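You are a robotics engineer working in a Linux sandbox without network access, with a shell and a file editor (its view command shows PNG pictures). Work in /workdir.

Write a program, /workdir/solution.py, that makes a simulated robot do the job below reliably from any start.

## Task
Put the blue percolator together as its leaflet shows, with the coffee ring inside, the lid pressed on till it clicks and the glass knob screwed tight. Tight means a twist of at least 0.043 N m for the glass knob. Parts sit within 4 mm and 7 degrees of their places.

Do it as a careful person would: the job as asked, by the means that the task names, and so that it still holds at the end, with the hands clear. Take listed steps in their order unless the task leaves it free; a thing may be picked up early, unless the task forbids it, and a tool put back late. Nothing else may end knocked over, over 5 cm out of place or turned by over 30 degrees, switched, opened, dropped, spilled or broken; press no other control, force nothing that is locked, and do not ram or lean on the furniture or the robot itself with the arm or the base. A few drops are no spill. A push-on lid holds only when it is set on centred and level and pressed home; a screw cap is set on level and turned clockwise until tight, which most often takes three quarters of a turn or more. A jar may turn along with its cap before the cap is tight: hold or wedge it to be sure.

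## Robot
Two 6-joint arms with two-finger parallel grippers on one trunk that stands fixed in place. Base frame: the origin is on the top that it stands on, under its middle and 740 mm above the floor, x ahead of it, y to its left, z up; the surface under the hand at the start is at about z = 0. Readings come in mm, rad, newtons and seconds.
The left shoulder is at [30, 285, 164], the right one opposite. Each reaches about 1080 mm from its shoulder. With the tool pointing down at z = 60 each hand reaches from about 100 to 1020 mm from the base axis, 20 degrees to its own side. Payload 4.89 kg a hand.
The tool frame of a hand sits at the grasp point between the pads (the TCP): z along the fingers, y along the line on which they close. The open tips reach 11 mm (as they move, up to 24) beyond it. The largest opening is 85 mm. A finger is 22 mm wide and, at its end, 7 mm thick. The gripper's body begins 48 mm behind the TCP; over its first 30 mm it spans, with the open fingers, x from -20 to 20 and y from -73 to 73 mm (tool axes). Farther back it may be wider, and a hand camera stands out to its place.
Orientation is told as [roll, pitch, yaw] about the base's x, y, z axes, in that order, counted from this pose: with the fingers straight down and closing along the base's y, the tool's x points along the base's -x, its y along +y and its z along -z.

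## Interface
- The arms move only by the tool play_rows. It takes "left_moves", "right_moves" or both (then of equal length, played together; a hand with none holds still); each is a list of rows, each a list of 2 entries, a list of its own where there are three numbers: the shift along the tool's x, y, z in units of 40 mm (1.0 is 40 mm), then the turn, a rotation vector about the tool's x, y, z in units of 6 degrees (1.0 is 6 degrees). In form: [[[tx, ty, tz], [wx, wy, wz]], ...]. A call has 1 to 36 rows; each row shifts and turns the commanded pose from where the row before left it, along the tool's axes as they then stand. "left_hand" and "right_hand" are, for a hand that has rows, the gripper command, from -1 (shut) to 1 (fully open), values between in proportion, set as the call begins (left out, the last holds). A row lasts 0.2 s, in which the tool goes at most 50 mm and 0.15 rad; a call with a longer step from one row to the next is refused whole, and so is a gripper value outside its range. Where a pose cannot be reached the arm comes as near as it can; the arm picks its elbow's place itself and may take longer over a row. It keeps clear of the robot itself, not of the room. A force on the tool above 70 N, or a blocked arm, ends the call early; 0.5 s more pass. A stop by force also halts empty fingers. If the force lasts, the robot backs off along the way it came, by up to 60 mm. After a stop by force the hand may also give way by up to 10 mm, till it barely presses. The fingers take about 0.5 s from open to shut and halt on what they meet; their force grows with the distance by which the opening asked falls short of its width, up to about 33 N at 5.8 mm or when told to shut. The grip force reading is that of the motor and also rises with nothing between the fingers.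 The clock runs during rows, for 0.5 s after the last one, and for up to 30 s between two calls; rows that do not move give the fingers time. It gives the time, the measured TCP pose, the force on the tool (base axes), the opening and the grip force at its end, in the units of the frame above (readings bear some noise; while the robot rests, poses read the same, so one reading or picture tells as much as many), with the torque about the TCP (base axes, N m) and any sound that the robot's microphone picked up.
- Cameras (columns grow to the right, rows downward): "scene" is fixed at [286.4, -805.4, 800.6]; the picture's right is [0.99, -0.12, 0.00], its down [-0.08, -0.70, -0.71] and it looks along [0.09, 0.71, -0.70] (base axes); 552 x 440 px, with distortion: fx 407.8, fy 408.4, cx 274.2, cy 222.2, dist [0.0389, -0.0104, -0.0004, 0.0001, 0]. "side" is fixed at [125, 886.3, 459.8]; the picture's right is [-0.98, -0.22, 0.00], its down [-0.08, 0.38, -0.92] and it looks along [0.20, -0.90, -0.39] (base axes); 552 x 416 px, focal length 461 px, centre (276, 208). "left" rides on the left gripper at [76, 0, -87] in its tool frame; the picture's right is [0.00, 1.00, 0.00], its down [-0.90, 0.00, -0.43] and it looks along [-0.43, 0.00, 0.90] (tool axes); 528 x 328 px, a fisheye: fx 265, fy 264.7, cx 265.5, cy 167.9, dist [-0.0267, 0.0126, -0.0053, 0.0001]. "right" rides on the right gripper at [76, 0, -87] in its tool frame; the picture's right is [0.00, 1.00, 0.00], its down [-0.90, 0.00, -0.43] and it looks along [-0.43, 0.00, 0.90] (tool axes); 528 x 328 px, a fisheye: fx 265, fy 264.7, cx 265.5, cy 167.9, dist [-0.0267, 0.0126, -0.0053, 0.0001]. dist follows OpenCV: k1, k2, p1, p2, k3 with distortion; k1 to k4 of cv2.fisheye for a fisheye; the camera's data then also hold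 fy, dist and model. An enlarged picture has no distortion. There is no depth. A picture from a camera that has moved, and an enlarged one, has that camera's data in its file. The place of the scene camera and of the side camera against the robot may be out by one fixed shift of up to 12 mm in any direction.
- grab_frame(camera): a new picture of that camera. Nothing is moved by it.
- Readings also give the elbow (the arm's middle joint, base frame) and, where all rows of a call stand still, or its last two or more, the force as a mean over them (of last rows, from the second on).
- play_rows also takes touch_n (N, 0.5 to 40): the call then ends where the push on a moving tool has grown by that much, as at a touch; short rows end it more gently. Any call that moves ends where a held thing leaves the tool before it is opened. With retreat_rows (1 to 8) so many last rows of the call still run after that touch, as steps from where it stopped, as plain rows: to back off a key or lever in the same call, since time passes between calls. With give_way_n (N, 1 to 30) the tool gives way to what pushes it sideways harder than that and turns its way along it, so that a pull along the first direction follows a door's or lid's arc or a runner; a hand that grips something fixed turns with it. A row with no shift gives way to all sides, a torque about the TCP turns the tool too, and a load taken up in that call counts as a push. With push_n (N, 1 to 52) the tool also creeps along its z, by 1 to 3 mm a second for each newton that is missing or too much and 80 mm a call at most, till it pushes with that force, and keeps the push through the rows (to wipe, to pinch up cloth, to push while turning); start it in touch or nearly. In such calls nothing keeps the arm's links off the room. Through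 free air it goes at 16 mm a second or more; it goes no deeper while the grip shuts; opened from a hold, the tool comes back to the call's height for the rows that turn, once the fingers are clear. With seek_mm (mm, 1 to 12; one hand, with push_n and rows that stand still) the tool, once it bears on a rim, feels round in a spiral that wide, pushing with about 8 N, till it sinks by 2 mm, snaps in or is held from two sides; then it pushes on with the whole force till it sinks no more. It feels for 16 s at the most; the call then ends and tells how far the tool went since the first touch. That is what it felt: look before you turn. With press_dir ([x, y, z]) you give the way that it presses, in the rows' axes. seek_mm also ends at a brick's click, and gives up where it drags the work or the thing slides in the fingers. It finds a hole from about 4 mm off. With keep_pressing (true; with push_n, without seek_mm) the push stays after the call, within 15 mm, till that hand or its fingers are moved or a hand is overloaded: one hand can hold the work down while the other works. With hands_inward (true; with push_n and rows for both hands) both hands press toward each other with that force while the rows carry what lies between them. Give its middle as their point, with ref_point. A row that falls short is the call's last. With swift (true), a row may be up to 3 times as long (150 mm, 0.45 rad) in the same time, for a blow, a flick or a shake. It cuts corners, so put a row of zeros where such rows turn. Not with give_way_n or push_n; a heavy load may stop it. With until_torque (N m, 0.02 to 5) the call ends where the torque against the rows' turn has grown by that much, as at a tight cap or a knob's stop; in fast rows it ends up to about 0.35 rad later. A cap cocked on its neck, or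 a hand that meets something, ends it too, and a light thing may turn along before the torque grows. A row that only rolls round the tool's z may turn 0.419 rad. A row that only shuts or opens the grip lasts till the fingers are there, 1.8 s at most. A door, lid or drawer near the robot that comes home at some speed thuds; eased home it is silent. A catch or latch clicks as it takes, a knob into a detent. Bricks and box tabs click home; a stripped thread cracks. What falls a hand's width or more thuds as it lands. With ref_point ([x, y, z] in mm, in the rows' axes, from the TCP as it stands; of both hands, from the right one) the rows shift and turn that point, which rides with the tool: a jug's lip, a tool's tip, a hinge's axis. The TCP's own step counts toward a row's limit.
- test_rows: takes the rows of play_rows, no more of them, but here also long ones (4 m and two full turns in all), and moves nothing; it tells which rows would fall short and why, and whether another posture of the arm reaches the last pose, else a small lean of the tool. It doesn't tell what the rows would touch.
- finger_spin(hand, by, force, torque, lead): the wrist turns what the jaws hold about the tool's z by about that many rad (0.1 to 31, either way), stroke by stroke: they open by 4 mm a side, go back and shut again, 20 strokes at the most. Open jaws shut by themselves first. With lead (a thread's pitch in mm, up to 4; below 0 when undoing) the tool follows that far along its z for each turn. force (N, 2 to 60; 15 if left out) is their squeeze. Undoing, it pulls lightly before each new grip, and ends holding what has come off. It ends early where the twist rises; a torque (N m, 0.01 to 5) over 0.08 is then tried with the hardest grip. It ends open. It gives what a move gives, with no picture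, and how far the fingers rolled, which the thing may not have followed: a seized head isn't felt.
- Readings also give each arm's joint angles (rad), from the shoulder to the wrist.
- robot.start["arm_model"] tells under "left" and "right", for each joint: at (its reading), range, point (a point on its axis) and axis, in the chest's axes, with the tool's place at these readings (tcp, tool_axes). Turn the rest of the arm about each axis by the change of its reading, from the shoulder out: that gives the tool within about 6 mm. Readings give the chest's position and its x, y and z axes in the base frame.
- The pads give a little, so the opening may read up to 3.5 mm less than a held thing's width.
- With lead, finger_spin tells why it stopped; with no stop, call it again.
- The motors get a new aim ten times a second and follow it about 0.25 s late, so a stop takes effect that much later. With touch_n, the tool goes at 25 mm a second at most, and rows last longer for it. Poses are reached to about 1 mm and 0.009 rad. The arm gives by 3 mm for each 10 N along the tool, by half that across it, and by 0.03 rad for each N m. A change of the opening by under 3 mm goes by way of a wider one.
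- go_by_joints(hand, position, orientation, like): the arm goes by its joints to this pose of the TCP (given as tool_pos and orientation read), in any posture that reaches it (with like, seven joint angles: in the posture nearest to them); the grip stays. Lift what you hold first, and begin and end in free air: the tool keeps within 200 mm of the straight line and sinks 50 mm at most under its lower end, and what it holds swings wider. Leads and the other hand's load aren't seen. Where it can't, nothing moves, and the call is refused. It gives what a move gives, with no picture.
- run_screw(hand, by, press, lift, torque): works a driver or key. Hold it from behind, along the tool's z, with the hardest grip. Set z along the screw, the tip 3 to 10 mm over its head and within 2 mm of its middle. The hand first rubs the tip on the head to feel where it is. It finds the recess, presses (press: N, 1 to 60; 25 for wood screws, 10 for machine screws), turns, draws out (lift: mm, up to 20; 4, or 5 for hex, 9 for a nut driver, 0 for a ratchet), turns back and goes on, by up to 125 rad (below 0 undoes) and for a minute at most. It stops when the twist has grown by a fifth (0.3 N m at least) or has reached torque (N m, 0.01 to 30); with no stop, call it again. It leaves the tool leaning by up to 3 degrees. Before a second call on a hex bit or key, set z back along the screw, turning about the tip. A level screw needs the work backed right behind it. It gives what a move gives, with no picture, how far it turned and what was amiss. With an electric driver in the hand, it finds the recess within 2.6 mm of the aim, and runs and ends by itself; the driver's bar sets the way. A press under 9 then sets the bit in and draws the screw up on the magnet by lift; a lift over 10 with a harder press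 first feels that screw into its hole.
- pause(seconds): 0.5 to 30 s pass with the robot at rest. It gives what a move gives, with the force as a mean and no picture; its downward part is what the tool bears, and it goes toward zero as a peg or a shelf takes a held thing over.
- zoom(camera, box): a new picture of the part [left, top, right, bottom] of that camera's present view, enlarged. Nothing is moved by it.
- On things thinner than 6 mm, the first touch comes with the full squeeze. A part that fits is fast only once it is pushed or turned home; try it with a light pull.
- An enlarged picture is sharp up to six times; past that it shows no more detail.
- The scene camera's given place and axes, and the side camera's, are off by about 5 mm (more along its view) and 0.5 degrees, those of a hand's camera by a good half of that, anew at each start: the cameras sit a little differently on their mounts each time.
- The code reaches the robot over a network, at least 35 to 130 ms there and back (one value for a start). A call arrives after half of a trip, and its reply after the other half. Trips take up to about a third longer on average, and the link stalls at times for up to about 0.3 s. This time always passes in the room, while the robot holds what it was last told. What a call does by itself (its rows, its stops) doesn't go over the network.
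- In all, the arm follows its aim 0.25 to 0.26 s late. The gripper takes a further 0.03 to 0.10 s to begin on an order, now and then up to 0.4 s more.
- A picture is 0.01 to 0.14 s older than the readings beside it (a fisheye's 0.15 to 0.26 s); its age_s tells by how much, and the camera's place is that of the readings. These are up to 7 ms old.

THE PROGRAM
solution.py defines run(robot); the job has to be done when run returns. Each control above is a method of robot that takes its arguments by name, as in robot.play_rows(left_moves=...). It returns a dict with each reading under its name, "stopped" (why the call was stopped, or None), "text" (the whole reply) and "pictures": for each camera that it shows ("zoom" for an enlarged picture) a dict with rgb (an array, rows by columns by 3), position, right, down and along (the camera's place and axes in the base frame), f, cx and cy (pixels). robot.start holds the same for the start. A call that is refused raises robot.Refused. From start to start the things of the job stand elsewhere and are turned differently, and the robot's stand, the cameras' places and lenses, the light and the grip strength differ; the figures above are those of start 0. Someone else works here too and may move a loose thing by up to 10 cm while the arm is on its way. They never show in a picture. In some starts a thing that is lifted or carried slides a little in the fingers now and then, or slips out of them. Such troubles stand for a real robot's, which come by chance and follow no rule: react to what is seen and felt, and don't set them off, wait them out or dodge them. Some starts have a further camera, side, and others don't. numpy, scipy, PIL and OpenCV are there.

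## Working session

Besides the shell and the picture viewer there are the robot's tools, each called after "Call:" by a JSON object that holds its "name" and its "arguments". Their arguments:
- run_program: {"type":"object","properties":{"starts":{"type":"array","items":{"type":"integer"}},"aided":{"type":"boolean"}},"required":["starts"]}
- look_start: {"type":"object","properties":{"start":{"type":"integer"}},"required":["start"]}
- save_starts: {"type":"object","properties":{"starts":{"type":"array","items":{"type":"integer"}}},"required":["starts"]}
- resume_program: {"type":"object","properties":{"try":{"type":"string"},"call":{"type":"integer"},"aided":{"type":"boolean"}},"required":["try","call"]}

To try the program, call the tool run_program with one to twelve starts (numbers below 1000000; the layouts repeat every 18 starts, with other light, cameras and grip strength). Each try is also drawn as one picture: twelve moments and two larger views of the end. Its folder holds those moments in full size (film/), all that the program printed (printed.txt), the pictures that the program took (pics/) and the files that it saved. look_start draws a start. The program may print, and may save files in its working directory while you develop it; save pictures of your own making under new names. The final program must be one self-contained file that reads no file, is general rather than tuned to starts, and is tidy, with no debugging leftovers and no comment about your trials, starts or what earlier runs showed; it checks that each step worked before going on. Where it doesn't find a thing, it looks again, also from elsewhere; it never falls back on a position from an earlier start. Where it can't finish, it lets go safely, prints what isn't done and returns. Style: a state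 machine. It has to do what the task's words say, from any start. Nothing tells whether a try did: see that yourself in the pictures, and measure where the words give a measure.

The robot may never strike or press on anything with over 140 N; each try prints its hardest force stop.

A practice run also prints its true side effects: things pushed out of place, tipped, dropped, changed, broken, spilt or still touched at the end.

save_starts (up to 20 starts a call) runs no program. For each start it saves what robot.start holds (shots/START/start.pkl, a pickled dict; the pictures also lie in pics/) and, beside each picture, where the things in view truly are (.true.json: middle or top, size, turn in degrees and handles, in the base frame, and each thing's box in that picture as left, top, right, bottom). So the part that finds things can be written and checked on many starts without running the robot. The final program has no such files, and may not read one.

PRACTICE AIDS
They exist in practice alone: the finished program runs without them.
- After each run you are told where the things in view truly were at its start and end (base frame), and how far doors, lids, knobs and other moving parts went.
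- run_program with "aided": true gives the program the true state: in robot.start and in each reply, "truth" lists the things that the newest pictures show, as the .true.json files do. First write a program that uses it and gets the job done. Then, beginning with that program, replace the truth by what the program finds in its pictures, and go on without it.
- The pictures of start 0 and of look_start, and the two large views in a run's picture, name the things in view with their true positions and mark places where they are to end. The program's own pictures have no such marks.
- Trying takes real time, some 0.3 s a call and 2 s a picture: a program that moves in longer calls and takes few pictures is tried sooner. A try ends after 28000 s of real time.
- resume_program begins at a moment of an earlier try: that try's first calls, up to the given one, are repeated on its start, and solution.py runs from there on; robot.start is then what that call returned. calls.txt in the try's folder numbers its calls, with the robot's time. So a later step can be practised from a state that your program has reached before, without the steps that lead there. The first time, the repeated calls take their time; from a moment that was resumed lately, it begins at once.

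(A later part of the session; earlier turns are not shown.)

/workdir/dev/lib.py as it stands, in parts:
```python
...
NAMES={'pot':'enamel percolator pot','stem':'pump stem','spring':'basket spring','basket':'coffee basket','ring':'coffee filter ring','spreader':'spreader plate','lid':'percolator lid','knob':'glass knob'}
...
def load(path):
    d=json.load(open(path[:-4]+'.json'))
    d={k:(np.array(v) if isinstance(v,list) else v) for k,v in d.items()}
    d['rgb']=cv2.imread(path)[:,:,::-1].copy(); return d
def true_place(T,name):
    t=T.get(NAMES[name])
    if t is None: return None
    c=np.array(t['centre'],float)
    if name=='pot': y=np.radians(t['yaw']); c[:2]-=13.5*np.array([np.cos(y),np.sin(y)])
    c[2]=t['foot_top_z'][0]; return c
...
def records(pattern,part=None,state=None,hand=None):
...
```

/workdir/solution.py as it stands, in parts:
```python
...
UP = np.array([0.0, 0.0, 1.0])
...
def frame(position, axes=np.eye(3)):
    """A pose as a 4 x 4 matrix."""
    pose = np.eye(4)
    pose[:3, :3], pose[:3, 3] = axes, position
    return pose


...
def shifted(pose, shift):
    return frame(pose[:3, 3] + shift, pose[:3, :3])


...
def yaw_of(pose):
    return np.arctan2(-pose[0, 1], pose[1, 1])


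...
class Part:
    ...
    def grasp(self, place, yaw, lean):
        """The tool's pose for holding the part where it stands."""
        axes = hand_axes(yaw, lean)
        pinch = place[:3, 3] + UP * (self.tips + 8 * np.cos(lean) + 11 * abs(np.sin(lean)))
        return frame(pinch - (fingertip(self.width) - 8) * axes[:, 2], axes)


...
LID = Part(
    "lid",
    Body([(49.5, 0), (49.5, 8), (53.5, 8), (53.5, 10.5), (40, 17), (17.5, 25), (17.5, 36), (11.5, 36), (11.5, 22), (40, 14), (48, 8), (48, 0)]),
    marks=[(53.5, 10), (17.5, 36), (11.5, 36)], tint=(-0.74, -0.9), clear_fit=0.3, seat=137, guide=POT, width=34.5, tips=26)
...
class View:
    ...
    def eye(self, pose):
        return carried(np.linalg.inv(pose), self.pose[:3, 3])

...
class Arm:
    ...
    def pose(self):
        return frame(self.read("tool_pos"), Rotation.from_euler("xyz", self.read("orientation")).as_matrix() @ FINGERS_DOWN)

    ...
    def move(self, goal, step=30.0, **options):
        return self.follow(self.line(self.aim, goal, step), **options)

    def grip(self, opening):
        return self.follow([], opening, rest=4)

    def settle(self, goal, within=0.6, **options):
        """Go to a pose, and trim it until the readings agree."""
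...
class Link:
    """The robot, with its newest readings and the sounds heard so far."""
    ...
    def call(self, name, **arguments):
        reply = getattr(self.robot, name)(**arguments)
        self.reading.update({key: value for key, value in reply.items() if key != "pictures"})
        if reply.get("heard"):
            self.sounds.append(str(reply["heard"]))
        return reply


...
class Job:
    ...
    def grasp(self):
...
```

View /workdir/start0/pics/000_scene.png

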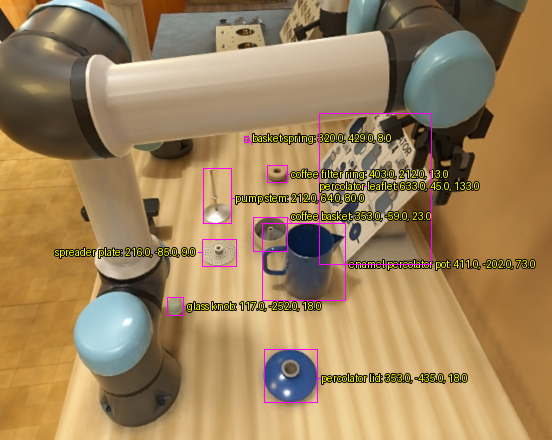

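```bash
cd /workdir && ls runs/018_start30 runs/018_start30/film && cat runs/018_start30/printed.txt | cut -c1-170 | head -230
```

```text
runs/018_start30:
calls.txt
film
film.png
pics
printed.txt
rec.pkl
solution.py

runs/018_start30/film:
00_0s.png
01_25s.png
02_65s.png
03_93s.png
04_120s.png
05_149s.png
06_178s.png
07_225s.png
08_285s.png
09_355s.png
10_438s.png
11_541s.png
#0 t=0 survey pump stem
    lid [ 370. -272.] [0.6, 0.09, 0.09] [-2. -2.] 
    pot [340. -94.] [0.48, 0.08] [-1. -4.] (-84, 99.0)
    coffee ring [312. 396.] [0.41, 0.14, 0.1] [ 1. -1.] 
    spreader plate [160.  -8.] [0.39, 0.24, 0.19] [ 2. -2.] 
    pump stem [200. 152.] [0.39, 0.14, 0.13] [ 1. -3.] 
    basket [366. 102.] [0.39, 0.29, 0.17] [ 1. -4.] 
    glass knob [ 118. -310.] [0.33, 0.11, 0.1] [1. 2.] 
    spring [452. 186.] [0.29, 0.22, 0.2] [ 0. -3.] 
    cpu 19
#22 t=25 choose pump stem
#24 t=50 calibrate pump stem
   #27 fit pot q=0.52 moved=[1.6, 5.2, 0.0] tilt=0.0 err=[0.5, 1.5, 0.0] true tilt 0
   #30 fit pot q=0.51 moved=[-2.5, -2.6, 0.0] tilt=0.0 err=[-2.0, -1.1, 0.0] true tilt 0
   #33 fit pot q=0.46 moved=[2.3, 0.4, 0.0] tilt=0.0 err=[0.3, -0.7, 0.0] true tilt 0
   #36 fit pot q=0.46 moved=[1.6, -0.6, 0.0] tilt=0.0 err=[1.9, -1.3, 0.0] true tilt 0
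   #39 fit pot q=0.45 moved=[-1.3, 1.9, 0.0] tilt=0.0 err=[0.6, 0.5, 0.0] true tilt 0
   #42 fit pot q=0.49 moved=[1.2, 2.1, 0.0] tilt=0.0 err=[1.7, 2.7, 0.0] true tilt 0
   correction [0.78 0.06 1.68] [0.37 0.15 0.1 ] misfit 0.123
#42 t=76 choose pump stem
    left lean 0 roll 0.1
#44 t=82 find pump stem
   #45 fit pump stem q=0.69 moved=[-0.5, 3.8, 0.0] tilt=0.0 err=[0.5, 0.8, 0.0] true tilt 0
#45 t=82 approach pump stem
   #47 fit pump stem q=0.62 moved=[-0.1, -0.1, 0.0] tilt=0.0 err=[0.4, 0.8, 0.0] true tilt 0
#51 t=88 grasp pump stem
   #52 p=[198.9, 155.9, 147.2] F=[0.1, -0.2, 0.2] Tz=-0.03 w=32.4 None 
#54 t=94 carry pump stem
   #57 fit pump stem in hand q=0.73 moved=[0.4, 0.8, -1.2] tilt=0.1 err=[0.6, 1.0, -0.9] true tilt 0
   #58 fit pot q=0.61 moved=[-2.4, -2.3, 0.0] tilt=0.0 err=[-0.7, 0.4, 0.0] true tilt 0
#58 t=99 align pump stem
   #60 fit pump stem in hand q=0.78 moved=[-0.1, 0.0, 0.4] tilt=0.1 err=[-0.1, 1.0, -0.9] true tilt 0
#63 t=106 insert pump stem
   #64 p=[339.8, -89.3, 150.8] F=[0.3, -0.1, 1.2] Tz=0.0 w=8.0 row 32 (left hand): the force on the tool changed by as much 
#64 t=113 release pump stem
#66 t=117 verify pump stem
   #68 fit pump stem q=0.77 moved=[-0.1, 2.0, 0.0] tilt=0.0 err=[0.3, 2.1, 0.0] true tilt 0
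#68 t=119 choose spring
    left lean 0 roll -0.0
#70 t=124 find spring
   #71 fit spring q=0.54 moved=[0.2, 4.2, 0.0] tilt=0.0 err=[0.2, 1.2, 0.0] true tilt 0
#71 t=124 approach spring
   #73 fit spring q=0.50 moved=[0.4, -0.2, 0.0] tilt=0.0 err=[0.6, 1.0, 0.0] true tilt 0
#76 t=130 grasp spring
   #77 p=[452.7, 190.0, 25.5] F=[-0.7, -0.4, -0.6] Tz=-0.02 w=38.8 None 
#79 t=135 carry spring
   #82 fit spring in hand q=0.52 moved=[0.6, 1.0, -3.2] tilt=0.1 err=[0.5, 0.6, -2.5] true tilt 1
   #83 fit pot q=0.57 moved=[-0.1, -0.3, 0.0] tilt=0.0 err=[-0.8, 0.1, 0.0] true tilt 0
   #83 fit pump stem q=0.71 moved=[0.2, -0.6, 0.0] tilt=0.0 err=[0.4, 1.2, 0.0] true tilt 0
#83 t=141 align spring
   #85 fit spring in hand q=0.56 moved=[0.2, -0.9, 0.6] tilt=0.1 err=[0.7, 0.4, -2.9] true tilt 1
#90 t=150 insert spring
   #91 p=[340.4, -88.3, 122.4] F=[0.6, -0.1, 0.0] Tz=-0.01 w=14.6 None 
#91 t=154 release spring
#93 t=158 verify spring
   #95 fit spring q=0.59 moved=[1.7, 0.1, 0.0] tilt=0.0 err=[0.1, 0.4, 0.0] true tilt 0
#95 t=160 choose basket
    left lean 0 roll -0.0
#97 t=164 find basket
   #98 fit basket q=0.52 moved=[-1.5, 4.8, 0.0] tilt=0.0 err=[-0.5, 0.8, 0.0] true tilt 0
#98 t=164 approach basket
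   #100 fit basket q=0.01 moved=[-2.9, 4.3, 0.0] tilt=0.0 err=[-73.4, -0.9, 0.0] true tilt 0
basket, approach: it isn't where it was
#100 t=168 recover basket
#102 t=173 choose basket
    left lean 0 roll -0.0
#104 t=175 find basket
   #105 fit basket q=0.02 moved=[-14.3, -11.2, 0.0] tilt=0.0 err=[-84.8, -16.4, 0.0] true tilt 0
   #107 fit basket q=0.46 moved=[-1.3, -2.2, 0.0] tilt=0.0 err=[0.2, 0.7, 0.0] true tilt 0
#107 t=175 choose basket
    left lean 0 roll -0.1
#109 t=180 find basket
   #110 fit basket q=0.50 moved=[-0.2, 0.0, 0.0] tilt=0.0 err=[-0.0, 0.7, 0.0] true tilt 0
#110 t=180 approach basket
   #112 fit basket q=0.40 moved=[-1.3, 0.6, 0.0] tilt=0.0 err=[-1.4, 1.3, 0.0] true tilt 0
#116 t=187 grasp basket
   #117 p=[434.1, 112.9, 47.7] F=[0.0, -0.1, 0.2] Tz=0.02 w=33.7 None 
#119 t=193 carry basket
   #122 fit basket in hand q=0.56 moved=[1.5, -1.0, -3.3] tilt=0.3 err=[0.8, -0.0, -2.7] true tilt 0
   #123 fit pot q=0.54 moved=[0.7, -0.4, 0.0] tilt=0.0 err=[-0.1, -0.3, 0.0] true tilt 0
   #123 fit pump stem q=0.64 moved=[0.2, 0.9, 0.0] tilt=0.0 err=[0.3, 0.8, 0.0] true tilt 0
#123 t=198 align basket
   #125 fit basket in hand q=0.56 moved=[0.1, 0.2, 0.2] tilt=0.3 err=[0.2, 0.1, -2.6] true tilt 0
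#132 t=208 insert basket
   #133 p=[340.6, -87.3, 132.8] F=[-0.5, -0.9, 0.5] Tz=0.03 w=15.0 row 19 (left hand): the force on the tool changed by as much 
#133 t=213 release basket
#135 t=217 verify basket
   #137 fit basket q=0.48 moved=[0.4, 0.7, 0.0] tilt=0.0 err=[0.7, 0.4, 0.0] true tilt 0
#137 t=219 choose coffee ring
    left lean 0 roll 0.1
#139 t=225 find coffee ring
   #140 fit coffee ring q=0.61 moved=[-0.9, 1.8, 0.0] tilt=0.0 err=[0.1, 0.8, 0.0] true tilt 0
#140 t=225 approach coffee ring
   #142 fit coffee ring q=0.49 moved=[-0.5, -0.2, 0.0] tilt=0.0 err=[-0.4, 0.6, 0.0] true tilt 0
#147 t=233 grasp coffee ring
   #148 p=[309.2, 397.2, 27.6] F=[-1.0, 0.0, 0.5] Tz=-0.02 w=84.8 None 
#150 t=239 carry coffee ring
   #153 fit coffee ring in hand q=0.54 moved=[1.7, 0.0, -2.3] tilt=0.2 err=[1.9, 0.3, -1.9] true tilt 1
   #154 fit pot q=0.58 moved=[1.1, 0.5, 0.0] tilt=0.0 err=[1.0, 0.2, 0.0] true tilt 0
   #154 fit basket q=0.51 moved=[-1.2, -0.5, 0.0] tilt=0.0 err=[0.6, 0.5, 0.0] true tilt 0
#154 t=246 align coffee ring
   #156 fit coffee ring in hand q=0.59 moved=[-1.7, 1.2, 1.7] tilt=0.2 err=[0.3, 1.7, -0.9] true tilt 1
#160 t=254 insert coffee ring
   #161 p=[341.0, -88.8, 154.5] F=[0.4, -0.7, -0.7] Tz=-0.02 w=61.1 None 
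#161 t=257 release coffee ring
#163 t=260 verify coffee ring
   #165 fit coffee ring q=0.61 moved=[1.5, -1.4, 0.0] tilt=0.0 err=[0.1, 1.1, 0.0] true tilt 0
#165 t=262 choose spreader plate
    left lean 0 roll -0.0
#167 t=266 find spreader plate
   #168 fit spreader plate q=0.66 moved=[-1.8, 3.1, 0.0] tilt=0.0 err=[0.2, 1.1, 0.0] true tilt 0
#168 t=266 approach spreader plate
   #170 fit spreader plate q=0.49 moved=[0.3, 0.0, 0.0] tilt=0.0 err=[0.5, 1.1, 0.0] true tilt 0
#175 t=275 grasp spreader plate
   #176 p=[158.2, -3.9, 28.5] F=[-0.5, -0.1, 0.2] Tz=-0.01 w=45.0 None 
#178 t=280 carry spreader plate
   #181 fit spreader plate in hand q=0.59 moved=[0.4, 0.1, -0.5] tilt=0.0 err=[-0.1, 0.7, -0.6] true tilt 0
   #182 fit pot q=0.58 moved=[-1.7, 0.2, 0.0] tilt=0.0 err=[-0.7, 0.4, 0.0] true tilt 0
   #182 fit basket q=0.65 moved=[1.7, -0.2, 0.0] tilt=0.0 err=[0.6, 0.5, 0.0] true tilt 0
#182 t=285 align spreader plate
   #184 fit spreader plate in hand q=0.54 moved=[-0.4, 1.0, 1.1] tilt=0.0 err=[0.6, 0.4, -0.6] true tilt 0
#187 t=292 insert spreader plate
   #188 p=[341.5, -87.5, 157.2] F=[-0.1, 0.1, 0.1] Tz=0.02 w=20.6 row 10 (left hand): the force on the tool changed by as much 
#188 t=294 release spreader plate
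#190 t=298 verify spreader plate
   #192 fit spreader plate q=0.71 moved=[0.2, 0.0, 0.0] tilt=0.0 err=[-0.2, 1.5, 0.0] true tilt 0
#192 t=300 choose lid
#194 t=309 calibrate lid
   #197 fit pot q=0.39 moved=[-1.8, -3.2, 0.0] tilt=0.0 err=[-2.5, -2.8, 0.0] true tilt 0
   #200 fit pot q=0.46 moved=[1.4, 1.4, 0.0] tilt=0.0 err=[-1.1, -1.4, 0.0] true tilt 0
   #203 fit pot q=0.48 moved=[1.2, -2.8, 0.0] tilt=0.0 err=[0.1, -4.2, 0.0] true tilt 0
   #206 fit pot q=0.47 moved=[-0.5, 2.0, 0.0] tilt=0.0 err=[-0.4, -2.2, 0.0] true tilt 0
   #209 fit pot q=0.44 moved=[-0.2, -1.5, 0.0] tilt=0.0 err=[-0.6, -3.7, 0.0] true tilt 0
   #212 fit pot q=0.45 moved=[-0.4, 4.0, 0.0] tilt=0.0 err=[-1.0, 0.2, 0.0] true tilt 0
   correction [-0.2  -0.9   5.25] [-0.04  0.07 -0.1 ] misfit 0.116
#212 t=335 choose lid
    right lean 0 roll -0.6
#214 t=343 find lid
   #215 fit lid q=0.75 moved=[1.9, 1.5, 0.0] tilt=0.0 err=[-0.1, -0.5, 0.0] true tilt 0
#215 t=343 approach lid
   #217 fit lid q=0.53 moved=[-0.9, 0.4, 0.0] tilt=0.0 err=[-1.0, -0.1, 0.0] true tilt 0
#222 t=351 grasp lid
   #223 p=[370.2, -269.2, 49.2] F=[0.6, -0.3, -0.7] Tz=0.0 w=59.2 None 
#225 t=356 carry lid
   #228 fit lid in hand q=0.65 moved=[0.5, -0.5, -2.0] tilt=0.2 err=[-0.2, -0.4, -2.1] true tilt 0
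   #229 fit pot q=0.59 moved=[-0.1, -1.4, 0.0] tilt=0.0 err=[-1.1, -1.2, 0.0] true tilt 0
#229 t=360 align lid
   #231 fit lid in hand q=0.63 moved=[0.2, 0.3, 0.4] tilt=0.2 err=[-0.0, -0.7, -1.0] true tilt 0
#233 t=367 insert lid
   #234 p=[338.1, -92.0, 192.5] F=[-0.8, 0.6, -0.9] Tz=-0.06 w=34.1 row 8 (right hand): the force on the tool changed by as much 
lid, insert: it stopped 5 mm from its seat
#235 t=371 recover lid
#235 t=371 carry lid
   #238 fit lid in hand q=0.65 moved=[-0.4, -0.2, -0.3] tilt=0.2 err=[-0.2, -1.1, -1.7] true tilt 0
   #239 fit pot q=0.59 moved=[-0.8, -1.1, 0.0] tilt=0.0 err=[-0.9, -1.2, 0.0] true tilt 0
#239 t=374 align lid
   #241 fit lid in hand q=0.63 moved=[0.2, 0.1, 0.2] tilt=0.2 err=[-0.0, -0.3, -1.1] true tilt 0
#247 t=383 insert lid
   #248 p=[337.3, -92.7, 193.8] F=[-0.5, -0.1, -1.5] Tz=-0.01 w=34.1 row 8 (right hand): the force on the tool changed by as much 
lid, insert: it stopped 6 mm from its seat
#249 t=387 recover lid
#249 t=387 carry lid
   #252 fit lid in hand q=0.47 moved=[-0.8, -0.2, 2.7] tilt=0.1 err=[-0.3, -0.5, 4.5] true tilt 4
   #253 fit pot q=0.58 moved=[0.5, -0.4, 0.0] tilt=0.0 err=[-0.1, -1.6, 0.0] true tilt 0
#253 t=390 align lid
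   #255 fit lid in hand q=0.46 moved=[0.1, 0.4, -5.6] tilt=0.3 err=[1.0, -0.3, 3.4] true tilt 5
#260 t=399 insert lid
   #261 p=[338.8, -92.2, 193.7] F=[0.1, -1.0, 0.7] Tz=-0.01 w=34.1 row 9 (right hand): the force on the tool changed by as much 
#261 t=401 press lid
   #262 p=[339.0, -92.5, 185.2] F=[-4.2, -0.8, 17.5] Tz=0.04 w=33.6 None snap
#263 t=406 release lid
#265 t=410 verify lid
   #267 fit lid q=0.55 moved=[-0.4, -0.1, 0.0] tilt=0.0 err=[-0.6, -1.1, 0.0] true tilt 0
#267 t=412 choose glass knob
   test_rows: right hand would fall short: row 9, 10 (row 9: the arm would meet the robot's body; short by 17.0 mm and 0.0 rad; another posture of the arm reaches the las
   test_rows: right hand would fall short: row 10, 11 (row 10: the arm would meet the robot's body; short by 10.0 mm and 0.0 rad; another posture of the arm reaches the l
   test_rows: right hand would fall short: row 8, 9 (row 8: the arm would meet the robot's body; short by 42.0 mm and 0.0 rad; another posture of the arm reaches the last
    right lean 40 roll 0.5
#272 t=420 find glass knob
   #273 fit glass knob q=0.35 moved=[-1.9, -4.1, 0.0] tilt=0.0 err=[-0.9, -2.1, 0.0] true tilt 0
#273 t=420 approach glass knob
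glass knob, approach: the arm fell short
#274 t=422 recover glass knob
#276 t=425 choose glass knob
   test_rows: right hand would fall short: row 8, 9 (row 8: the arm would meet the robot's body; short by 27.0 mm and 0.0 rad; another posture of the arm reaches the last
   test_rows: right hand would fall short: row 7, 8 (row 7: the arm would meet the robot's body; short by 55.0 mm and 0.0 rad; another posture of the arm reaches the last
    right lean 40 roll 0.6
#280 t=430 find glass knob
   #281 fit glass knob q=0.36 moved=[0.4, -0.1, 0.0] tilt=0.0 err=[-0.4, -2.2, 0.0] true tilt 0
#281 t=430 approach glass knob
   #283 fit glass knob q=0.36 moved=[0.0, -0.2, 0.0] tilt=0.0 err=[-0.4, -2.5, 0.0] true tilt 0
#284 t=436 grasp glass knob
   #285 p=[120.2, -305.1, 39.4] F=[0.5, -0.1, 0.0] Tz=-0.01 w=57.2 None 
#287 t=441 carry glass knob
   #290 fit glass knob in hand q=0.39 moved=[-0.3, 0.0, -1.5] tilt=0.0 err=[-0.6, -2.3, -1.3] true tilt 0
   #291 fit lid q=0.66 moved=[0.3, -1.6, 0.0] tilt=0.0 err=[-0.3, -2.6, 0.0] true tilt 0
#291 t=447 align glass knob
   #293 fit glass knob in hand q=0.41 moved=[0.1, -0.1, 0.8] tilt=0.0 err=[-0.8, -2.8, -0.7] true tilt 0
#295 t=453 insert glass knob
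   #296 p=[342.9, -85.5, 211.4] F=[0.5, -0.4, -0.3] Tz=0.02 w=33.9 row 4 (right hand): the force on the tool changed by as much 
#296 t=455 release glass knob
#298 t=458 verify glass knob
   #300 fit glass knob q=0.55 moved=[0.6, -0.5, 0.0] tilt=0.0 err=[-0.7, -2.1, 0.0] true tilt 0
#300 t=460 screw glass knob
   #307 p=[341.5, -93.7, 207.5] F=[2.3, 3.8, 9.5] Tz=0.06 w=33.5 None 
   #308 p=[342.3, -94.5, 206.4] F=[2.0, 1.3, 10.8] Tz=-0.05 w=33.5 None 
   #309 p=[341.4, -94.7, 205.4] F=[0.1, 0.6, 11.5] Tz=0.02 w=33.5 None 
   #321 p=[341.6, -93.8, 204.5] F=[0.9, 2.4, 11.7] Tz=0.0 w=33.7 None 
   #322 p=[342.4, -95.0, 203.6] F=[2.1, -3.2, 11.2] Tz=0.0 w=33.7 None 
   #323 p=[341.1, -95.1, 203.0] F=[-2.5, -5.1, 10.1] Tz=0.02 w=33.7 None 
   #330 p=[341.7, -93.5, 201.7] F=[2.7, 4.8, 10.6] Tz=-0.04 w=33.7 None 
   #331 p=[341.2, -95.0, 201.4] F=[-1.9, -1.6, 0.7] Tz=-0.04 w=33.7 row 5 (right hand): the torque grew by the amount asked; the 
turned 12.622996337247173 -0.04 stopped in row 5 (right hand): the torque grew by the amount asked; the commanded pose is now the measured one
#332 t=538 finish glass knob
calls 333 pics 72 real 906
```

```bash
cd /workdir && grep -n -B7 -A12 "slipped\|doesn't sit" runs/018_start19/printed.txt | cut -c1-150 | head -90; grep -h "^    pot" runs/01[78]*/printed.txt
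```

```text
23-   #45 fit pump stem q=0.58 moved=[-3.1, -1.5, 0.0] tilt=0.0 err=[-1.1, -0.5, 0.0] true tilt 0
24-#45 t=79 approach pump stem
25-   #47 fit pump stem q=0.60 moved=[0.1, 0.2, 0.0] tilt=0.0 err=[-1.0, -0.3, 0.0] true tilt 0
26-#51 t=85 grasp pump stem
27-   #52 p=[248.1, 395.0, 149.1] F=[-0.2, -0.2, -0.4] Tz=0.02 w=32.3 None 
28-#54 t=91 carry pump stem
29-   #56 p=[404.9, 177.0, 354.5] F=[-0.6, -0.3, -0.2] Tz=0.01 w=0.4 row 17 (left hand): the held thing left the tool; the comman thud
30:pump stem, carry: it slipped in the fingers
31-#56 t=95 recover pump stem
32-#58 t=98 choose pump stem
33-#58 t=98 look_elsewhere pump stem
34-#58 t=98 choose pump stem
35-    left lean 0 roll -0.6
36-#60 t=106 find pump stem
37-   #61 fit pump stem q=0.02 moved=[5.9, -7.0, 0.0] tilt=0.0 err=[-95.1, 113.0, 0.0] true tilt 0
38-   #63 fit pump stem q=0.57 moved=[-0.8, 0.0, 0.0] tilt=0.0 err=[-1.8, 0.0, 0.0] true tilt 0
39-#63 t=106 choose pump stem
40-    left lean 0 roll 0.0
41-#65 t=110 find pump stem
42-   #66 fit pump stem q=0.64 moved=[0.4, -0.6, 0.0] tilt=0.0 err=[-1.4, -0.6, 0.0] true tilt 0
--
147-   #217 fit lid q=0.71 moved=[-3.5, 0.5, 0.0] tilt=0.0 err=[0.5, 0.5, 0.0] true tilt 0
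148-#217 t=339 approach lid
149-   #219 fit lid q=0.52 moved=[-0.8, -0.2, 0.0] tilt=0.0 err=[-0.3, 0.2, 0.0] true tilt 0
150-#223 t=346 grasp lid
151-   #224 p=[412.8, -299.1, 49.5] F=[-0.1, -0.3, 0.5] Tz=-0.04 w=58.5 None 
152-#226 t=350 carry lid
153-   #228 p=[416.4, -295.1, 243.3] F=[0.4, -0.6, 0.6] Tz=-0.01 w=0.2 row 8 (right hand): the held thing left the tool; the comman 
154:lid, carry: it slipped in the fingers
155-#228 t=353 recover lid
156-#230 t=356 choose lid
157-    right lean 0 roll 0.0
158-#232 t=359 find lid
159-   #233 fit lid q=0.08 moved=[10.2, 2.8, 0.0] tilt=0.0 err=[-9.3, 34.7, 0.0] true tilt 0
160-   #235 fit lid q=0.66 moved=[-2.3, -1.2, 0.0] tilt=0.0 err=[0.2, 0.7, 0.0] true tilt 0
161-#235 t=359 choose lid
162-    right lean 0 roll 0.1
163-#237 t=362 find lid
164-   #238 fit lid q=0.70 moved=[0.1, 0.3, 0.0] tilt=0.0 err=[0.3, 1.0, 0.0] true tilt 0
165-#238 t=362 approach lid
166-   #240 fit lid q=0.50 moved=[-0.5, -0.3, 0.0] tilt=0.0 err=[-0.2, 0.7, 0.0] true tilt 0
    pot [ 422. -202.] [0.37] [-2. -0.] (-177, -178.0)
    pot [384. 114.] [0.44] [ 3. -3.] (114, 113.0)
    pot [256. -24.] [0.45, 0.09] [-1.  3.] (-87, -88.0)
    pot [ 288. -114.] [0.45, 0.08] [-5. -2.] (-9, -9.0)
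    pot [ 266. -142.] [0.45, 0.09] [ 1. -5.] (171, 170.0)
    pot [ 382. -148.] [0.42, 0.09] [-3. -3.] (-69, -69.0)
    pot [340. -94.] [0.48, 0.08] [-1. -4.] (-84, 99.0)
```

```bash
cd /workdir/dev && cat > t6.py <<'E'
from lib import *
for n in list(P)[1:]:
    for r in records('01[78]*',n,hand=True):
        if r['truth'] is None: continue
        R=r['tool'][:3,:3]
        print(n,r['run'],r['state'],'truth in tool',(R.T@(r['truth']-r['tool'][:3,3])).round(1),'prior',(R.T@(r['place'][:3,3]-r['tool'][:3,3])).round(1),'tilt',r['tilt'],'lean',round(np.degrees(np.arcsin(R[2,0])))) if r['state']=='carry' else None
E
python3 t6.py
```

```text
stem 017_start18 carry truth in tool [  0.8   0.  147.1] prior [  0.2  -0.  147.2] tilt 0 lean 0
stem 018_start19 carry truth in tool [ -1.3   0.2 147.5] prior [1.000e-01 0.000e+00 1.472e+02] tilt 0 lean 0
stem 018_start21 carry truth in tool [  0.8   0.7 149.9] prior [  1.4   0.  149.4] tilt 0 lean 0
stem 018_start25 carry truth in tool [ -0.3  -0.4 147.4] prior [  0.8  -0.  147.3] tilt 0 lean 0
stem 018_start27 carry truth in tool [  0.5  -0.2 146.9] prior [ 1.000e-01 -0.000e+00  1.467e+02] tilt 0 lean 0
stem 018_start29 carry truth in tool [-1.000e-01  4.000e-01  1.469e+02] prior [  0.3  -0.  146.7] tilt 0 lean 0
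stem 018_start30 carry truth in tool [ -0.7  -0.3 147.5] prior [ -0.8   0.  147.2] tilt 0 lean 0
spring 017_start18 carry truth in tool [-2.5  0.5 27.5] prior [-1.3  0.  27.4] tilt 1 lean 0
spring 018_start19 carry truth in tool [-1.9  0.4 26.8] prior [-0.5  0.  27.2] tilt 0 lean 0
spring 018_start21 carry truth in tool [ 0.6 -0.  28.2] prior [ 1.2 -0.  28.9] tilt 0 lean -10
spring 018_start25 carry truth in tool [-2.4  0.5 26.6] prior [-1.   0.  26.5] tilt 1 lean 0
spring 018_start25 carry truth in tool [-2.5 -0.  26.6] prior [-9.  -0.6 39.7] tilt 1 lean 0
spring 018_start25 carry truth in tool [-2.1 -0.3 26.7] prior [-9.  -0.6 39.7] tilt 0 lean 0
spring 018_start25 carry truth in tool [-1.8  0.4 26.4] prior [-9.  -0.6 39.7] tilt 0 lean 0
spring 018_start25 carry truth in tool [-1.9 -0.1 26.5] prior [-9.  -0.6 39.7] tilt 1 lean 0
spring 018_start25 carry truth in tool [-1.9 -0.1 26.4] prior [-9.  -0.6 39.7] tilt 1 lean 0
spring 018_start25 carry truth in tool [-2.1  0.3 26.2] prior [-9.  -0.6 39.7] tilt 1 lean 0
spring 018_start25 carry truth in tool [-1.8  0.  26.2] prior [-9.  -0.6 39.7] tilt 0 lean 0
spring 018_start27 carry truth in tool [-4.   0.1 29.9] prior [-2.6 -0.  30.3] tilt 1 lean 10
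spring 018_start29 carry truth in tool [-3.   0.3 27.9] prior [-2.  -0.  28.3] tilt 1 lean 10
spring 018_start29 carry truth in tool [-2.5 -0.3 27.7] prior [-9.1  0.1 41.3] tilt 1 lean 10
spring 018_start29 carry truth in tool [-3.1  0.5 27.7] prior [-9.1  0.1 41.3] tilt 1 lean 10
spring 018_start29 carry truth in tool [-2.6 -0.  27.8] prior [-9.1  0.1 41.3] tilt 1 lean 10
spring 018_start29 carry truth in tool [-3.1 -0.  27.6] prior [-9.1  0.1 41.3] tilt 1 lean 10
spring 018_start29 carry truth in tool [-3.2  0.2 27.5] prior [-9.1  0.1 41.3] tilt 0 lean 10
spring 018_start29 carry truth in tool [-3.1 -0.3 27.6] prior [-9.1  0.1 41.3] tilt 1 lean 10
spring 018_start30 carry truth in tool [ 0.4  0.3 26.2] prior [ 0.2 -0.  25.5] tilt 1 lean 0
basket 017_start18 carry truth in tool [ 0.3  0.5 48.2] prior [ 0.1 -0.  48.4] tilt 0 lean 0
basket 017_start18 carry truth in tool [ 0.3 -0.3 48.6] prior [-0.2  0.4 51.3] tilt 0 lean 0
basket 018_start19 carry truth in tool [ 0.2 -0.1 48.8] prior [ 0.5  0.  48.4] tilt 0 lean 0
basket 018_start21 carry truth in tool [ 0.  -0.3 46.8] prior [ 0.6  0.  47.1] tilt 0 lean 0
basket 018_start27 carry truth in tool [-1.1  0.4 48.1] prior [ 0.7  0.  48.4] tilt 0 lean 0
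basket 018_start30 carry truth in tool [-0.5  0.1 48.4] prior [ 0.7  0.  47.8] tilt 0 lean 0
ring 017_start18 carry truth in tool [-1.5  0.  23.9] prior [-0.7  0.  23.6] tilt 0 lean 0
ring 018_start19 carry truth in tool [-4.9  0.  28.5] prior [-3.9  0.  28.5] tilt 0 lean 10
ring 018_start21 carry truth in tool [-4.8 -0.5 25.5] prior [-3.3 -0.  25.4] tilt 0 lean 10
ring 018_start27 carry truth in tool [-1.7 -0.5 25.5] prior [-0.3  0.  25.5] tilt 0 lean 0
ring 018_start30 carry truth in tool [-1.5 -0.3 28. ] prior [-1.4  0.  27.6] tilt 1 lean 0
spreader 017_start18 carry truth in tool [ 1.2 -0.5 30.5] prior [ 0.9 -0.  29.9] tilt 0 lean 0
spreader 018_start19 carry truth in tool [-3.   0.5 29.5] prior [-3.  -0.  28.8] tilt 1 lean 10
spreader 018_start21 carry truth in tool [-0.9  0.4 28.3] prior [-0.8 -0.  28.3] tilt 0 lean 0
spreader 018_start27 carry truth in tool [ 1.   0.6 28.9] prior [ 0.5 -0.  29.1] tilt 0 lean 0
spreader 018_start30 carry truth in tool [-1.7  0.3 28.4] prior [-0.9  0.  28.5] tilt 0 lean 0
lid 017_start18 carry truth in tool [-1.9  0.  49.6] prior [-0.3  0.  48.7] tilt 0 lean 0
lid 018_start19 carry truth in tool [-0.9  0.3 48.5] prior [-1.1  0.  48.7] tilt 0 lean 0
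lid 018_start21 carry truth in tool [-8.4  0.3 51.1] prior [-6.7 -0.  50.6] tilt 0 lean 10
lid 018_start27 carry truth in tool [ 0.9 -0.2 47.9] prior [ 0.8 -0.  47.7] tilt 0 lean 0
lid 018_start30 carry truth in tool [-1.9 -0.1 49.2] prior [-1.2  0.  49.3] tilt 0 lean 0
lid 018_start30 carry truth in tool [-1.7  0.7 49.5] prior [-1.8 -0.2 50.9] tilt 0 lean 0
lid 018_start30 carry truth in tool [-1.   0.  52.8] prior [-1.6 -0.3 51.1] tilt 4 lean 0
knob 017_start18 carry truth in tool [-9.8 -0.3 37.2] prior [-8.3  0.  38.3] tilt 0 lean 20
knob 018_start19 carry truth in tool [-0.6 -0.4 35.2] prior [ 0.3  0.  34.8] tilt 0 lean 0
knob 018_start21 carry truth in tool [-1.4 -0.1 36.6] prior [-0.1  0.  36.7] tilt 0 lean 0
knob 018_start27 carry truth in tool [-13.6  -0.1  37.9] prior [-12.8  -0.   37.9] tilt 0 lean 30
knob 018_start30 carry truth in tool [-19.8   0.3  35.3] prior [-17.9  -0.   36.6] tilt 0 lean 40
```

```bash
cd /workdir/dev && cat > t7.py <<'E'
from lib import *
for s in range(18):
    T={}
    for f in glob.glob(f'shots/{s}/pics/*.true.json'):
        d=json.load(open(f))
        for t in (d if isinstance(d,list) else d.get('things',[])): T[t['name']]=t
    l=T.get('percolator leaflet')
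    if s==0: print(l); print(list(T))
    print(s,l and (l['centre'],l['yaw'],l['size']),{n:true_place(T,n)[:2].round().astype(int).tolist() for n in P if NAMES[n] in T})
E
python3 t7.py; grep -h correction ../runs/01[78]*/printed.txt; cat t5.py
```

```text
{'name': 'percolator leaflet', 'centre': [633.0, 45.0, 133.0], 'size': [420.0, 193.0, 265.0], 'yaw': -92.0, 'tilt': 0, 'foot_top_z': [0.0, 265.0], 'box': [20, 95, 343, 302]}
['enamel percolator pot', 'pump stem', 'basket spring', 'coffee basket', 'coffee filter ring', 'spreader plate', 'percolator lid', 'glass knob', 'percolator leaflet']
0 ([633.0, 45.0, 133.0], -92.0, [420.0, 193.0, 265.0]) {'pot': [424, -202], 'stem': [212, 64], 'spring': [320, 429], 'basket': [353, -59], 'ring': [403, 212], 'spreader': [216, -85], 'lid': [353, -435], 'knob': [117, -252]}
1 ([640.0, 120.0, 133.0], -93.0, [420.0, 193.0, 265.0]) {'pot': [381, 117], 'stem': [250, 395], 'spring': [188, 131], 'basket': [493, 464], 'ring': [147, 244], 'spreader': [143, -244], 'lid': [414, -300], 'knob': [325, -66]}
2 ([630.0, 30.0, 133.0], -94.0, [420.0, 193.0, 265.0]) {'pot': [284, -54], 'stem': [247, 361], 'spring': [201, 181], 'basket': [387, 326], 'ring': [382, 151], 'spreader': [228, -311], 'lid': [324, -491], 'knob': [431, -86]}
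3 ([640.0, -18.0, 133.0], -89.0, [420.0, 193.0, 265.0]) {'pot': [257, -26], 'stem': [474, 356], 'spring': [244, 89], 'basket': [421, 170], 'ring': [72, 216], 'spreader': [410, -277], 'lid': [194, -249], 'knob': [360, -134]}
4 ([599.0, -25.0, 133.0], -90.0, [420.0, 193.0, 265.0]) {'pot': [156, -63], 'stem': [224, 128], 'spring': [394, 253], 'basket': [252, 303], 'ring': [343, 79], 'spreader': [199, -273], 'lid': [336, -298], 'knob': [320, -107]}
5 ([599.0, 25.0, 133.0], -90.0, [420.0, 193.0, 265.0]) {'pot': [301, 1], 'stem': [131, 80], 'spring': [159, -14], 'basket': [422, 217], 'ring': [231, 250], 'spreader': [435, 0], 'lid': [340, -202], 'knob': [158, -145]}
6 ([649.0, 75.0, 133.0], -90.0, [420.0, 193.0, 265.0]) {'pot': [187, -131], 'stem': [323, 170], 'spring': [195, 199], 'basket': [450, 130], 'ring': [356, 279], 'spreader': [179, 98], 'lid': [455, -248], 'knob': [325, 38]}
7 ([534.0, -101.0, 133.0], -87.0, [420.0, 193.0, 265.0]) {'pot': [293, -112], 'stem': [104, 106], 'spring': [312, 0], 'basket': [93, 248], 'ring': [279, 83], 'spreader': [-22, -243], 'lid': [218, -448], 'knob': [200, -289]}
8 ([648.0, -11.0, 133.0], -90.0, [420.0, 193.0, 265.0]) {'pot': [261, 39], 'stem': [95, 177], 'spring': [424, 221], 'basket': [410, 123], 'ring': [266, 299], 'spreader': [263, -298], 'lid': [425, -341], 'knob': [335, -475]}
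9 ([584.0, -97.0, 133.0], -92.0, [420.0, 193.0, 265.0]) {'pot': [265, -137], 'stem': [269, 63], 'spring': [188, 276], 'basket': [420, 53], 'ring': [346, 221], 'spreader': [32, -169], 'lid': [331, -297], 'knob': [194, -428]}
10 ([605.0, 50.0, 133.0], -99.0, [420.0, 193.0, 265.0]) {'pot': [366, 148], 'stem': [371, -115], 'spring': [322, -33], 'basket': [153, 207], 'ring': [313, 298], 'spreader': [220, -431], 'lid': [480, -256], 'knob': [262, -130]}
11 ([643.0, 182.0, 133.0], -89.0, [420.0, 193.0, 265.0]) {'pot': [385, -145], 'stem': [334, 363], 'spring': [298, 441], 'basket': [465, 226], 'ring': [353, 564], 'spreader': [275, 57], 'lid': [196, -227], 'knob': [211, -356]}
12 ([649.0, -25.0, 133.0], -90.0, [420.0, 193.0, 265.0]) {'pot': [341, -90], 'stem': [199, 155], 'spring': [452, 189], 'basket': [365, 106], 'ring': [311, 397], 'spreader': [158, -6], 'lid': [372, -270], 'knob': [117, -312]}
13 ([599.0, 25.0, 133.0], -90.0, [420.0, 193.0, 265.0]) {'pot': [420, 38], 'stem': [121, -3], 'basket': [364, 232], 'ring': [251, 372], 'spreader': [258, -11], 'lid': [398, -273], 'knob': [198, -191]}
14 ([653.0, -85.0, 133.0], -90.0, [420.0, 193.0, 265.0]) {'pot': [150, 5], 'stem': [416, 167], 'spring': [250, 199], 'basket': [94, 204], 'ring': [508, 337], 'spreader': [424, -72], 'lid': [298, -235], 'knob': [173, -236]}
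15 ([577.0, 49.0, 133.0], -90.0, [420.0, 193.0, 265.0]) {'pot': [306, -13], 'stem': [135, 133], 'spring': [283, 339], 'basket': [264, 241], 'ring': [390, 288], 'spreader': [115, -127], 'lid': [206, -369], 'knob': [313, -287]}
16 ([599.0, -25.0, 133.0], -90.0, [420.0, 193.0, 265.0]) {'pot': [181, 20], 'stem': [432, -15], 'spring': [256, 343], 'basket': [468, 266], 'ring': [321, -29], 'spreader': [261, -447], 'lid': [404, -210], 'knob': [196, -214]}
17 ([579.0, 88.0, 133.0], -92.0, [420.0, 193.0, 265.0]) {'pot': [280, 16], 'stem': [122, 61], 'spring': [248, 207], 'basket': [229, 365], 'ring': [342, 186], 'spreader': [159, -265], 'lid': [326, -240], 'knob': [157, -58]}
   correction [-1.7  -1.73  3.93] [-0.11 -0.05 -0.4 ] misfit 0.113
   correction [-1.41  2.2   3.56] [ 0.17 -0.07  0.11] misfit 0.112
   correction [-0.2  -2.93  1.9 ] [ 0.55 -0.02  0.16] misfit 0.117
   correction [-0.18 -4.77  2.71] [-0.    0.   -0.11] misfit 0.119
   correction [-1.16 -0.56  1.56] [-0.15 -0.24  0.3 ] misfit 0.141
   correction [ 0.55 -2.89  4.91] [ 0.03 -0.07  0.03] misfit 0.138
   correction [-0.74  2.28  3.95] [ 0.05 -0.04 -0.18] misfit 0.086
   correction [-0.62  2.96  3.4 ] [ 0.1   0.03 -0.04] misfit 0.119
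   correction [ 4.28 -0.31  3.23] [ 0.1  -0.27 -0.15] misfit 0.101
   correction [-2.12  2.14  6.27] [0.28 0.06 0.26] misfit 0.121
   correction [0.78 0.06 1.68] [0.37 0.15 0.1 ] misfit 0.123
   correction [-0.2  -0.9   5.25] [-0.04  0.07 -0.1 ] misfit 0.116
from lib import *
class R: pass
for s in range(18):
    r=R(); r.start=pickle.load(open(f'shots/{s}/start.pkl','rb')); T={}
    for f in glob.glob(f'shots/{s}/pics/*.true.json'):
        for t in json.load(open(f))['things']: T[t['name']]=t
    if s==13: T['basket spring']=dict(centre=[116,160,8],foot_top_z=[0,16])
    link=Link(r); arms=[Arm(link,'left'),Arm(link,'right')]; cell=Cell(arms)
    for n,p in P.items(): cell.places[p]=frame(true_place(T,n),turn(UP*np.radians(T[NAMES[n]]['yaw'] if n=='pot' else 0)))
    arm=None; out=[]; t0=time.time()
    for p in LEAFLET_ORDER[1:]:
        g=cell.grasps(p,arm)
        if not g: out.append(KEY[p]+' NONE'); del cell.places[p]; continue
        arm,pose=g[0]; arm.calibrated=True
        ob=cell.obstacles(arm,[p],cell.parking(cell.other(arm)))
        gap=min(room(arm,shifted(pose,UP*z),p.width+p.slack,ob) for z in (0,50,100,150,210))
        lean=np.degrees(np.arcsin(pose[2,0]))
        out.append(f"{KEY[p][:4]} {arm.side[0]}{'' if abs(lean)<1 else ' L%d'%round(lean)} g{gap:.0f} r{np.hypot(*(arm.wrist(pose)-arm.base)[:2]):.0f}")
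        del cell.places[p]
    print(s,' | '.join(out),round(time.time()-t0))
```

View /workdir/runs/018_start19/film.png

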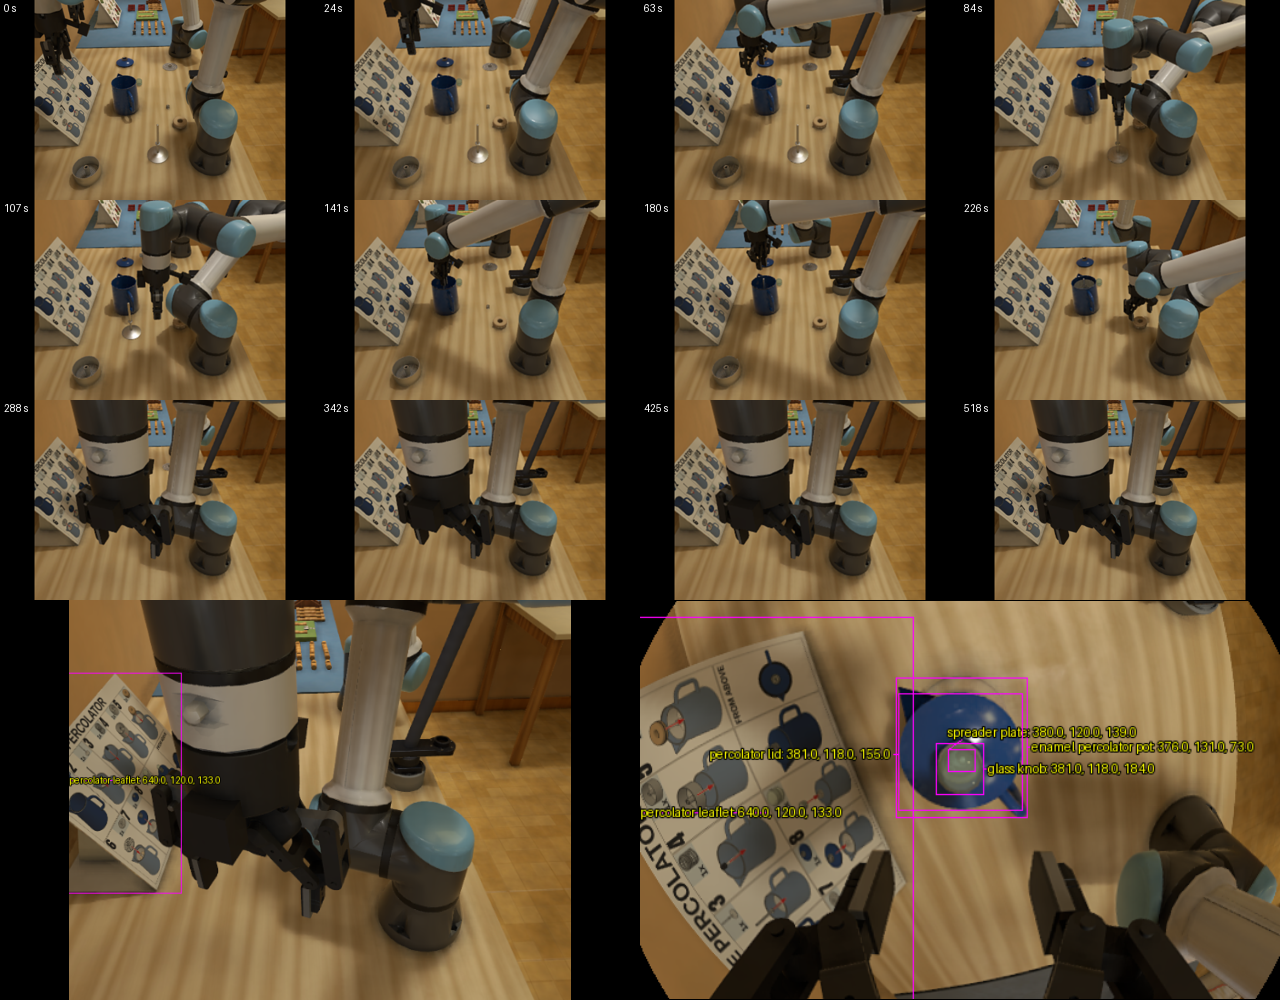

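```bash
cd /workdir && cp solution.py tmp/solution_dev018.py && cat > dev/exp_base.py <<'E'
# minimal arm for experiments on resumed tries
def bare_arm(link,side):
    a=object.__new__(Arm); a.link,a.side=link,side; a.aim=a.pose; a.correction=np.eye(4); return a
def truths(link,side):
    r=link.call('grab_frame',camera=side)
    return {t['name']:t for t in r['truth']}
def axis(t):
    c=np.array(t['centre'],float)
    if 'pot' in t['name']: y=np.radians(t['yaw']); c[:2]-=13.5*np.array([np.cos(y),np.sin(y)])
    c[2]=t['foot_top_z'][0]; return c
E
cat > dev/e1.py <<'E'
def run(robot):
    link=Link(robot); a=bare_arm(link,'right')
    T=truths(link,'right'); print('lid',axis(T['percolator lid']),'pot',axis(T['enamel percolator pot']),a.pose[:3,3])
    z0=a.pose[2,3]
    home=a.aim.copy()
    for off in [(0,0),(2,0),(0,2),(-3,0),(0,-3),(4,0),(0,4)]:
        a.settle(shifted(home,[*off,0]))
        s=a.move(shifted(a.aim,-UP*24),3.0,touch_n=2.5)
        T=truths(link,'right'); l=T['percolator lid']
        print(off,'touch z',a.pose[:3,3].round(1),'lid',l['foot_top_z'],l['tilt'],bool(s),end=' | ')
        a.grip(44)
        T=truths(link,'right'); l=T['percolator lid']
        print('released',l['foot_top_z'],l['tilt'],'lid-pot',(axis(l)-axis(T['enamel percolator pot']))[:2].round(1),'pot',axis(T['enamel percolator pot'])[:2].round(1),link.sounds)
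        # regrip where it lies
        c=axis(l)
        g=LID.grasp(frame([c[0]-0.6,c[1]-0.8,138]),yaw_of(home),0.0)
        a.settle(g); a.grip(0); a.move(shifted(a.aim,UP*22),8.0)
        home=shifted(g,UP*22)
E
cat src/[0-3]*.py dev/exp_base.py dev/e1.py > solution.py; sed -n 228,236p runs/018_start30/calls.txt
```

```text
228 360.6 s zoom
229 361.2 s zoom
230 364.0 s play_rows
231 364.1 s zoom
232 365.8 s play_rows
233 366.6 s play_rows
234 368.9 s play_rows
235 370.7 s play_rows
236 371.3 s test_rows
```

Call:
{"name": "resume_program", "arguments": {"try": "018_start30", "call": 233, "aided": true}}

```text
start 30: the program ran to its end; ended at 447 s after 84 calls; force stops 0; side effects: perc lid is still touched; picture: runs/019_start30/film.png
truly, at the start (base frame, mm): enamel percolator pot middle [339.0, -77.0, 73.0], turned 99.0 degrees; pump stem middle [199.0, 155.0, 80.0], turned 147.0 degrees; basket spring middle [452.0, 189.0, 8.0], turned 9.0 degrees; coffee basket middle [365.0, 106.0, 23.0], turned 103.0 degrees; coffee filter ring middle [311.0, 397.0, 13.0], turned 154.0 degrees; spreader plate middle [158.0, -6.0, 9.0], turned -128.0 degrees; percolator lid middle [372.0, -270.0, 18.0], turned -11.0 degrees; glass knob middle [117.0, -312.0, 18.0], turned 62.0 degrees; percolator leaflet middle [649.0, -25.0, 133.0], turned -90.0 degrees
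truly, at the end (base frame, mm): enamel percolator pot middle [339.0, -79.0, 73.0], turned 98.0 degrees; pump stem middle [341.0, -91.0, 84.0], turned 131.0 degrees; basket spring middle [341.0, -91.0, 77.0], turned -37.0 degrees; coffee basket middle [342.0, -91.0, 107.0], turned 79.0 degrees; coffee filter ring middle [343.0, -91.0, 101.0], turned 80.0 degrees; spreader plate middle [341.0, -91.0, 139.0], turned -146.0 degrees; percolator lid middle [341.0, -94.0, 176.0], turned 14.0 degrees; glass knob middle [117.0, -312.0, 18.0], turned 62.0 degrees; percolator leaflet middle [649.0, -25.0, 133.0], turned -90.0 degrees; red knob middle [270.0, 760.0, 14.0], turned -155.0 degrees; red knob middle [355.0, 760.0, 14.0], turned -40.0 degrees; burner cap middle [440.0, 760.0, 8.0], turned -90.0 degrees
lid [341. -91. 173.] pot [341.11186528 -90.3337926    0.        ] [336.6 -90.4 224. ]
(0, 0) touch z [335.3 -91.5 200.1] lid [150.0, 186.0] 0 False | released [138.0, 174.0] 0 lid-pot [-0.1 -0.7] pot [341.1 -90.3] []
(2, 0) touch z [342.1 -91.4 193.3] lid [143.0, 182.0] 1 True | released [138.0, 174.0] 0 lid-pot [-0.1 -0.7] pot [341.1 -90.3] []
(0, 2) touch z [340.  -89.1 193.2] lid [143.0, 182.0] 1 True | released [138.0, 174.0] 0 lid-pot [-0.1 -0.7] pot [341.1 -90.3] []
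(-3, 0) touch z [336.5 -91.1 192.7] lid [142.0, 183.0] 2 True | released [135.0, 186.0] 6 lid-pot [-3.1 -0.7] pot [341.1 -90.3] []
(0, -3) touch z [336.7 -94.6 194.2] lid [138.0, 190.0] 7 True | released [130.0, 190.0] 11 lid-pot [-3.1 -1.7] pot [341.1 -91.3] []
(4, 0) touch z [341.9 -92.9 195.7] lid [138.0, 191.0] 9 True | released [135.0, 185.0] 5 lid-pot [-1.1 -2.7] pot [341.1 -90.3] []
(0, 4) touch z [339.4 -89.4 193.3] lid [144.0, 181.0] 0 True | released [138.0, 174.0] 0 lid-pot [-0.1 -0.7] pot [341.1 -92.3] []
```

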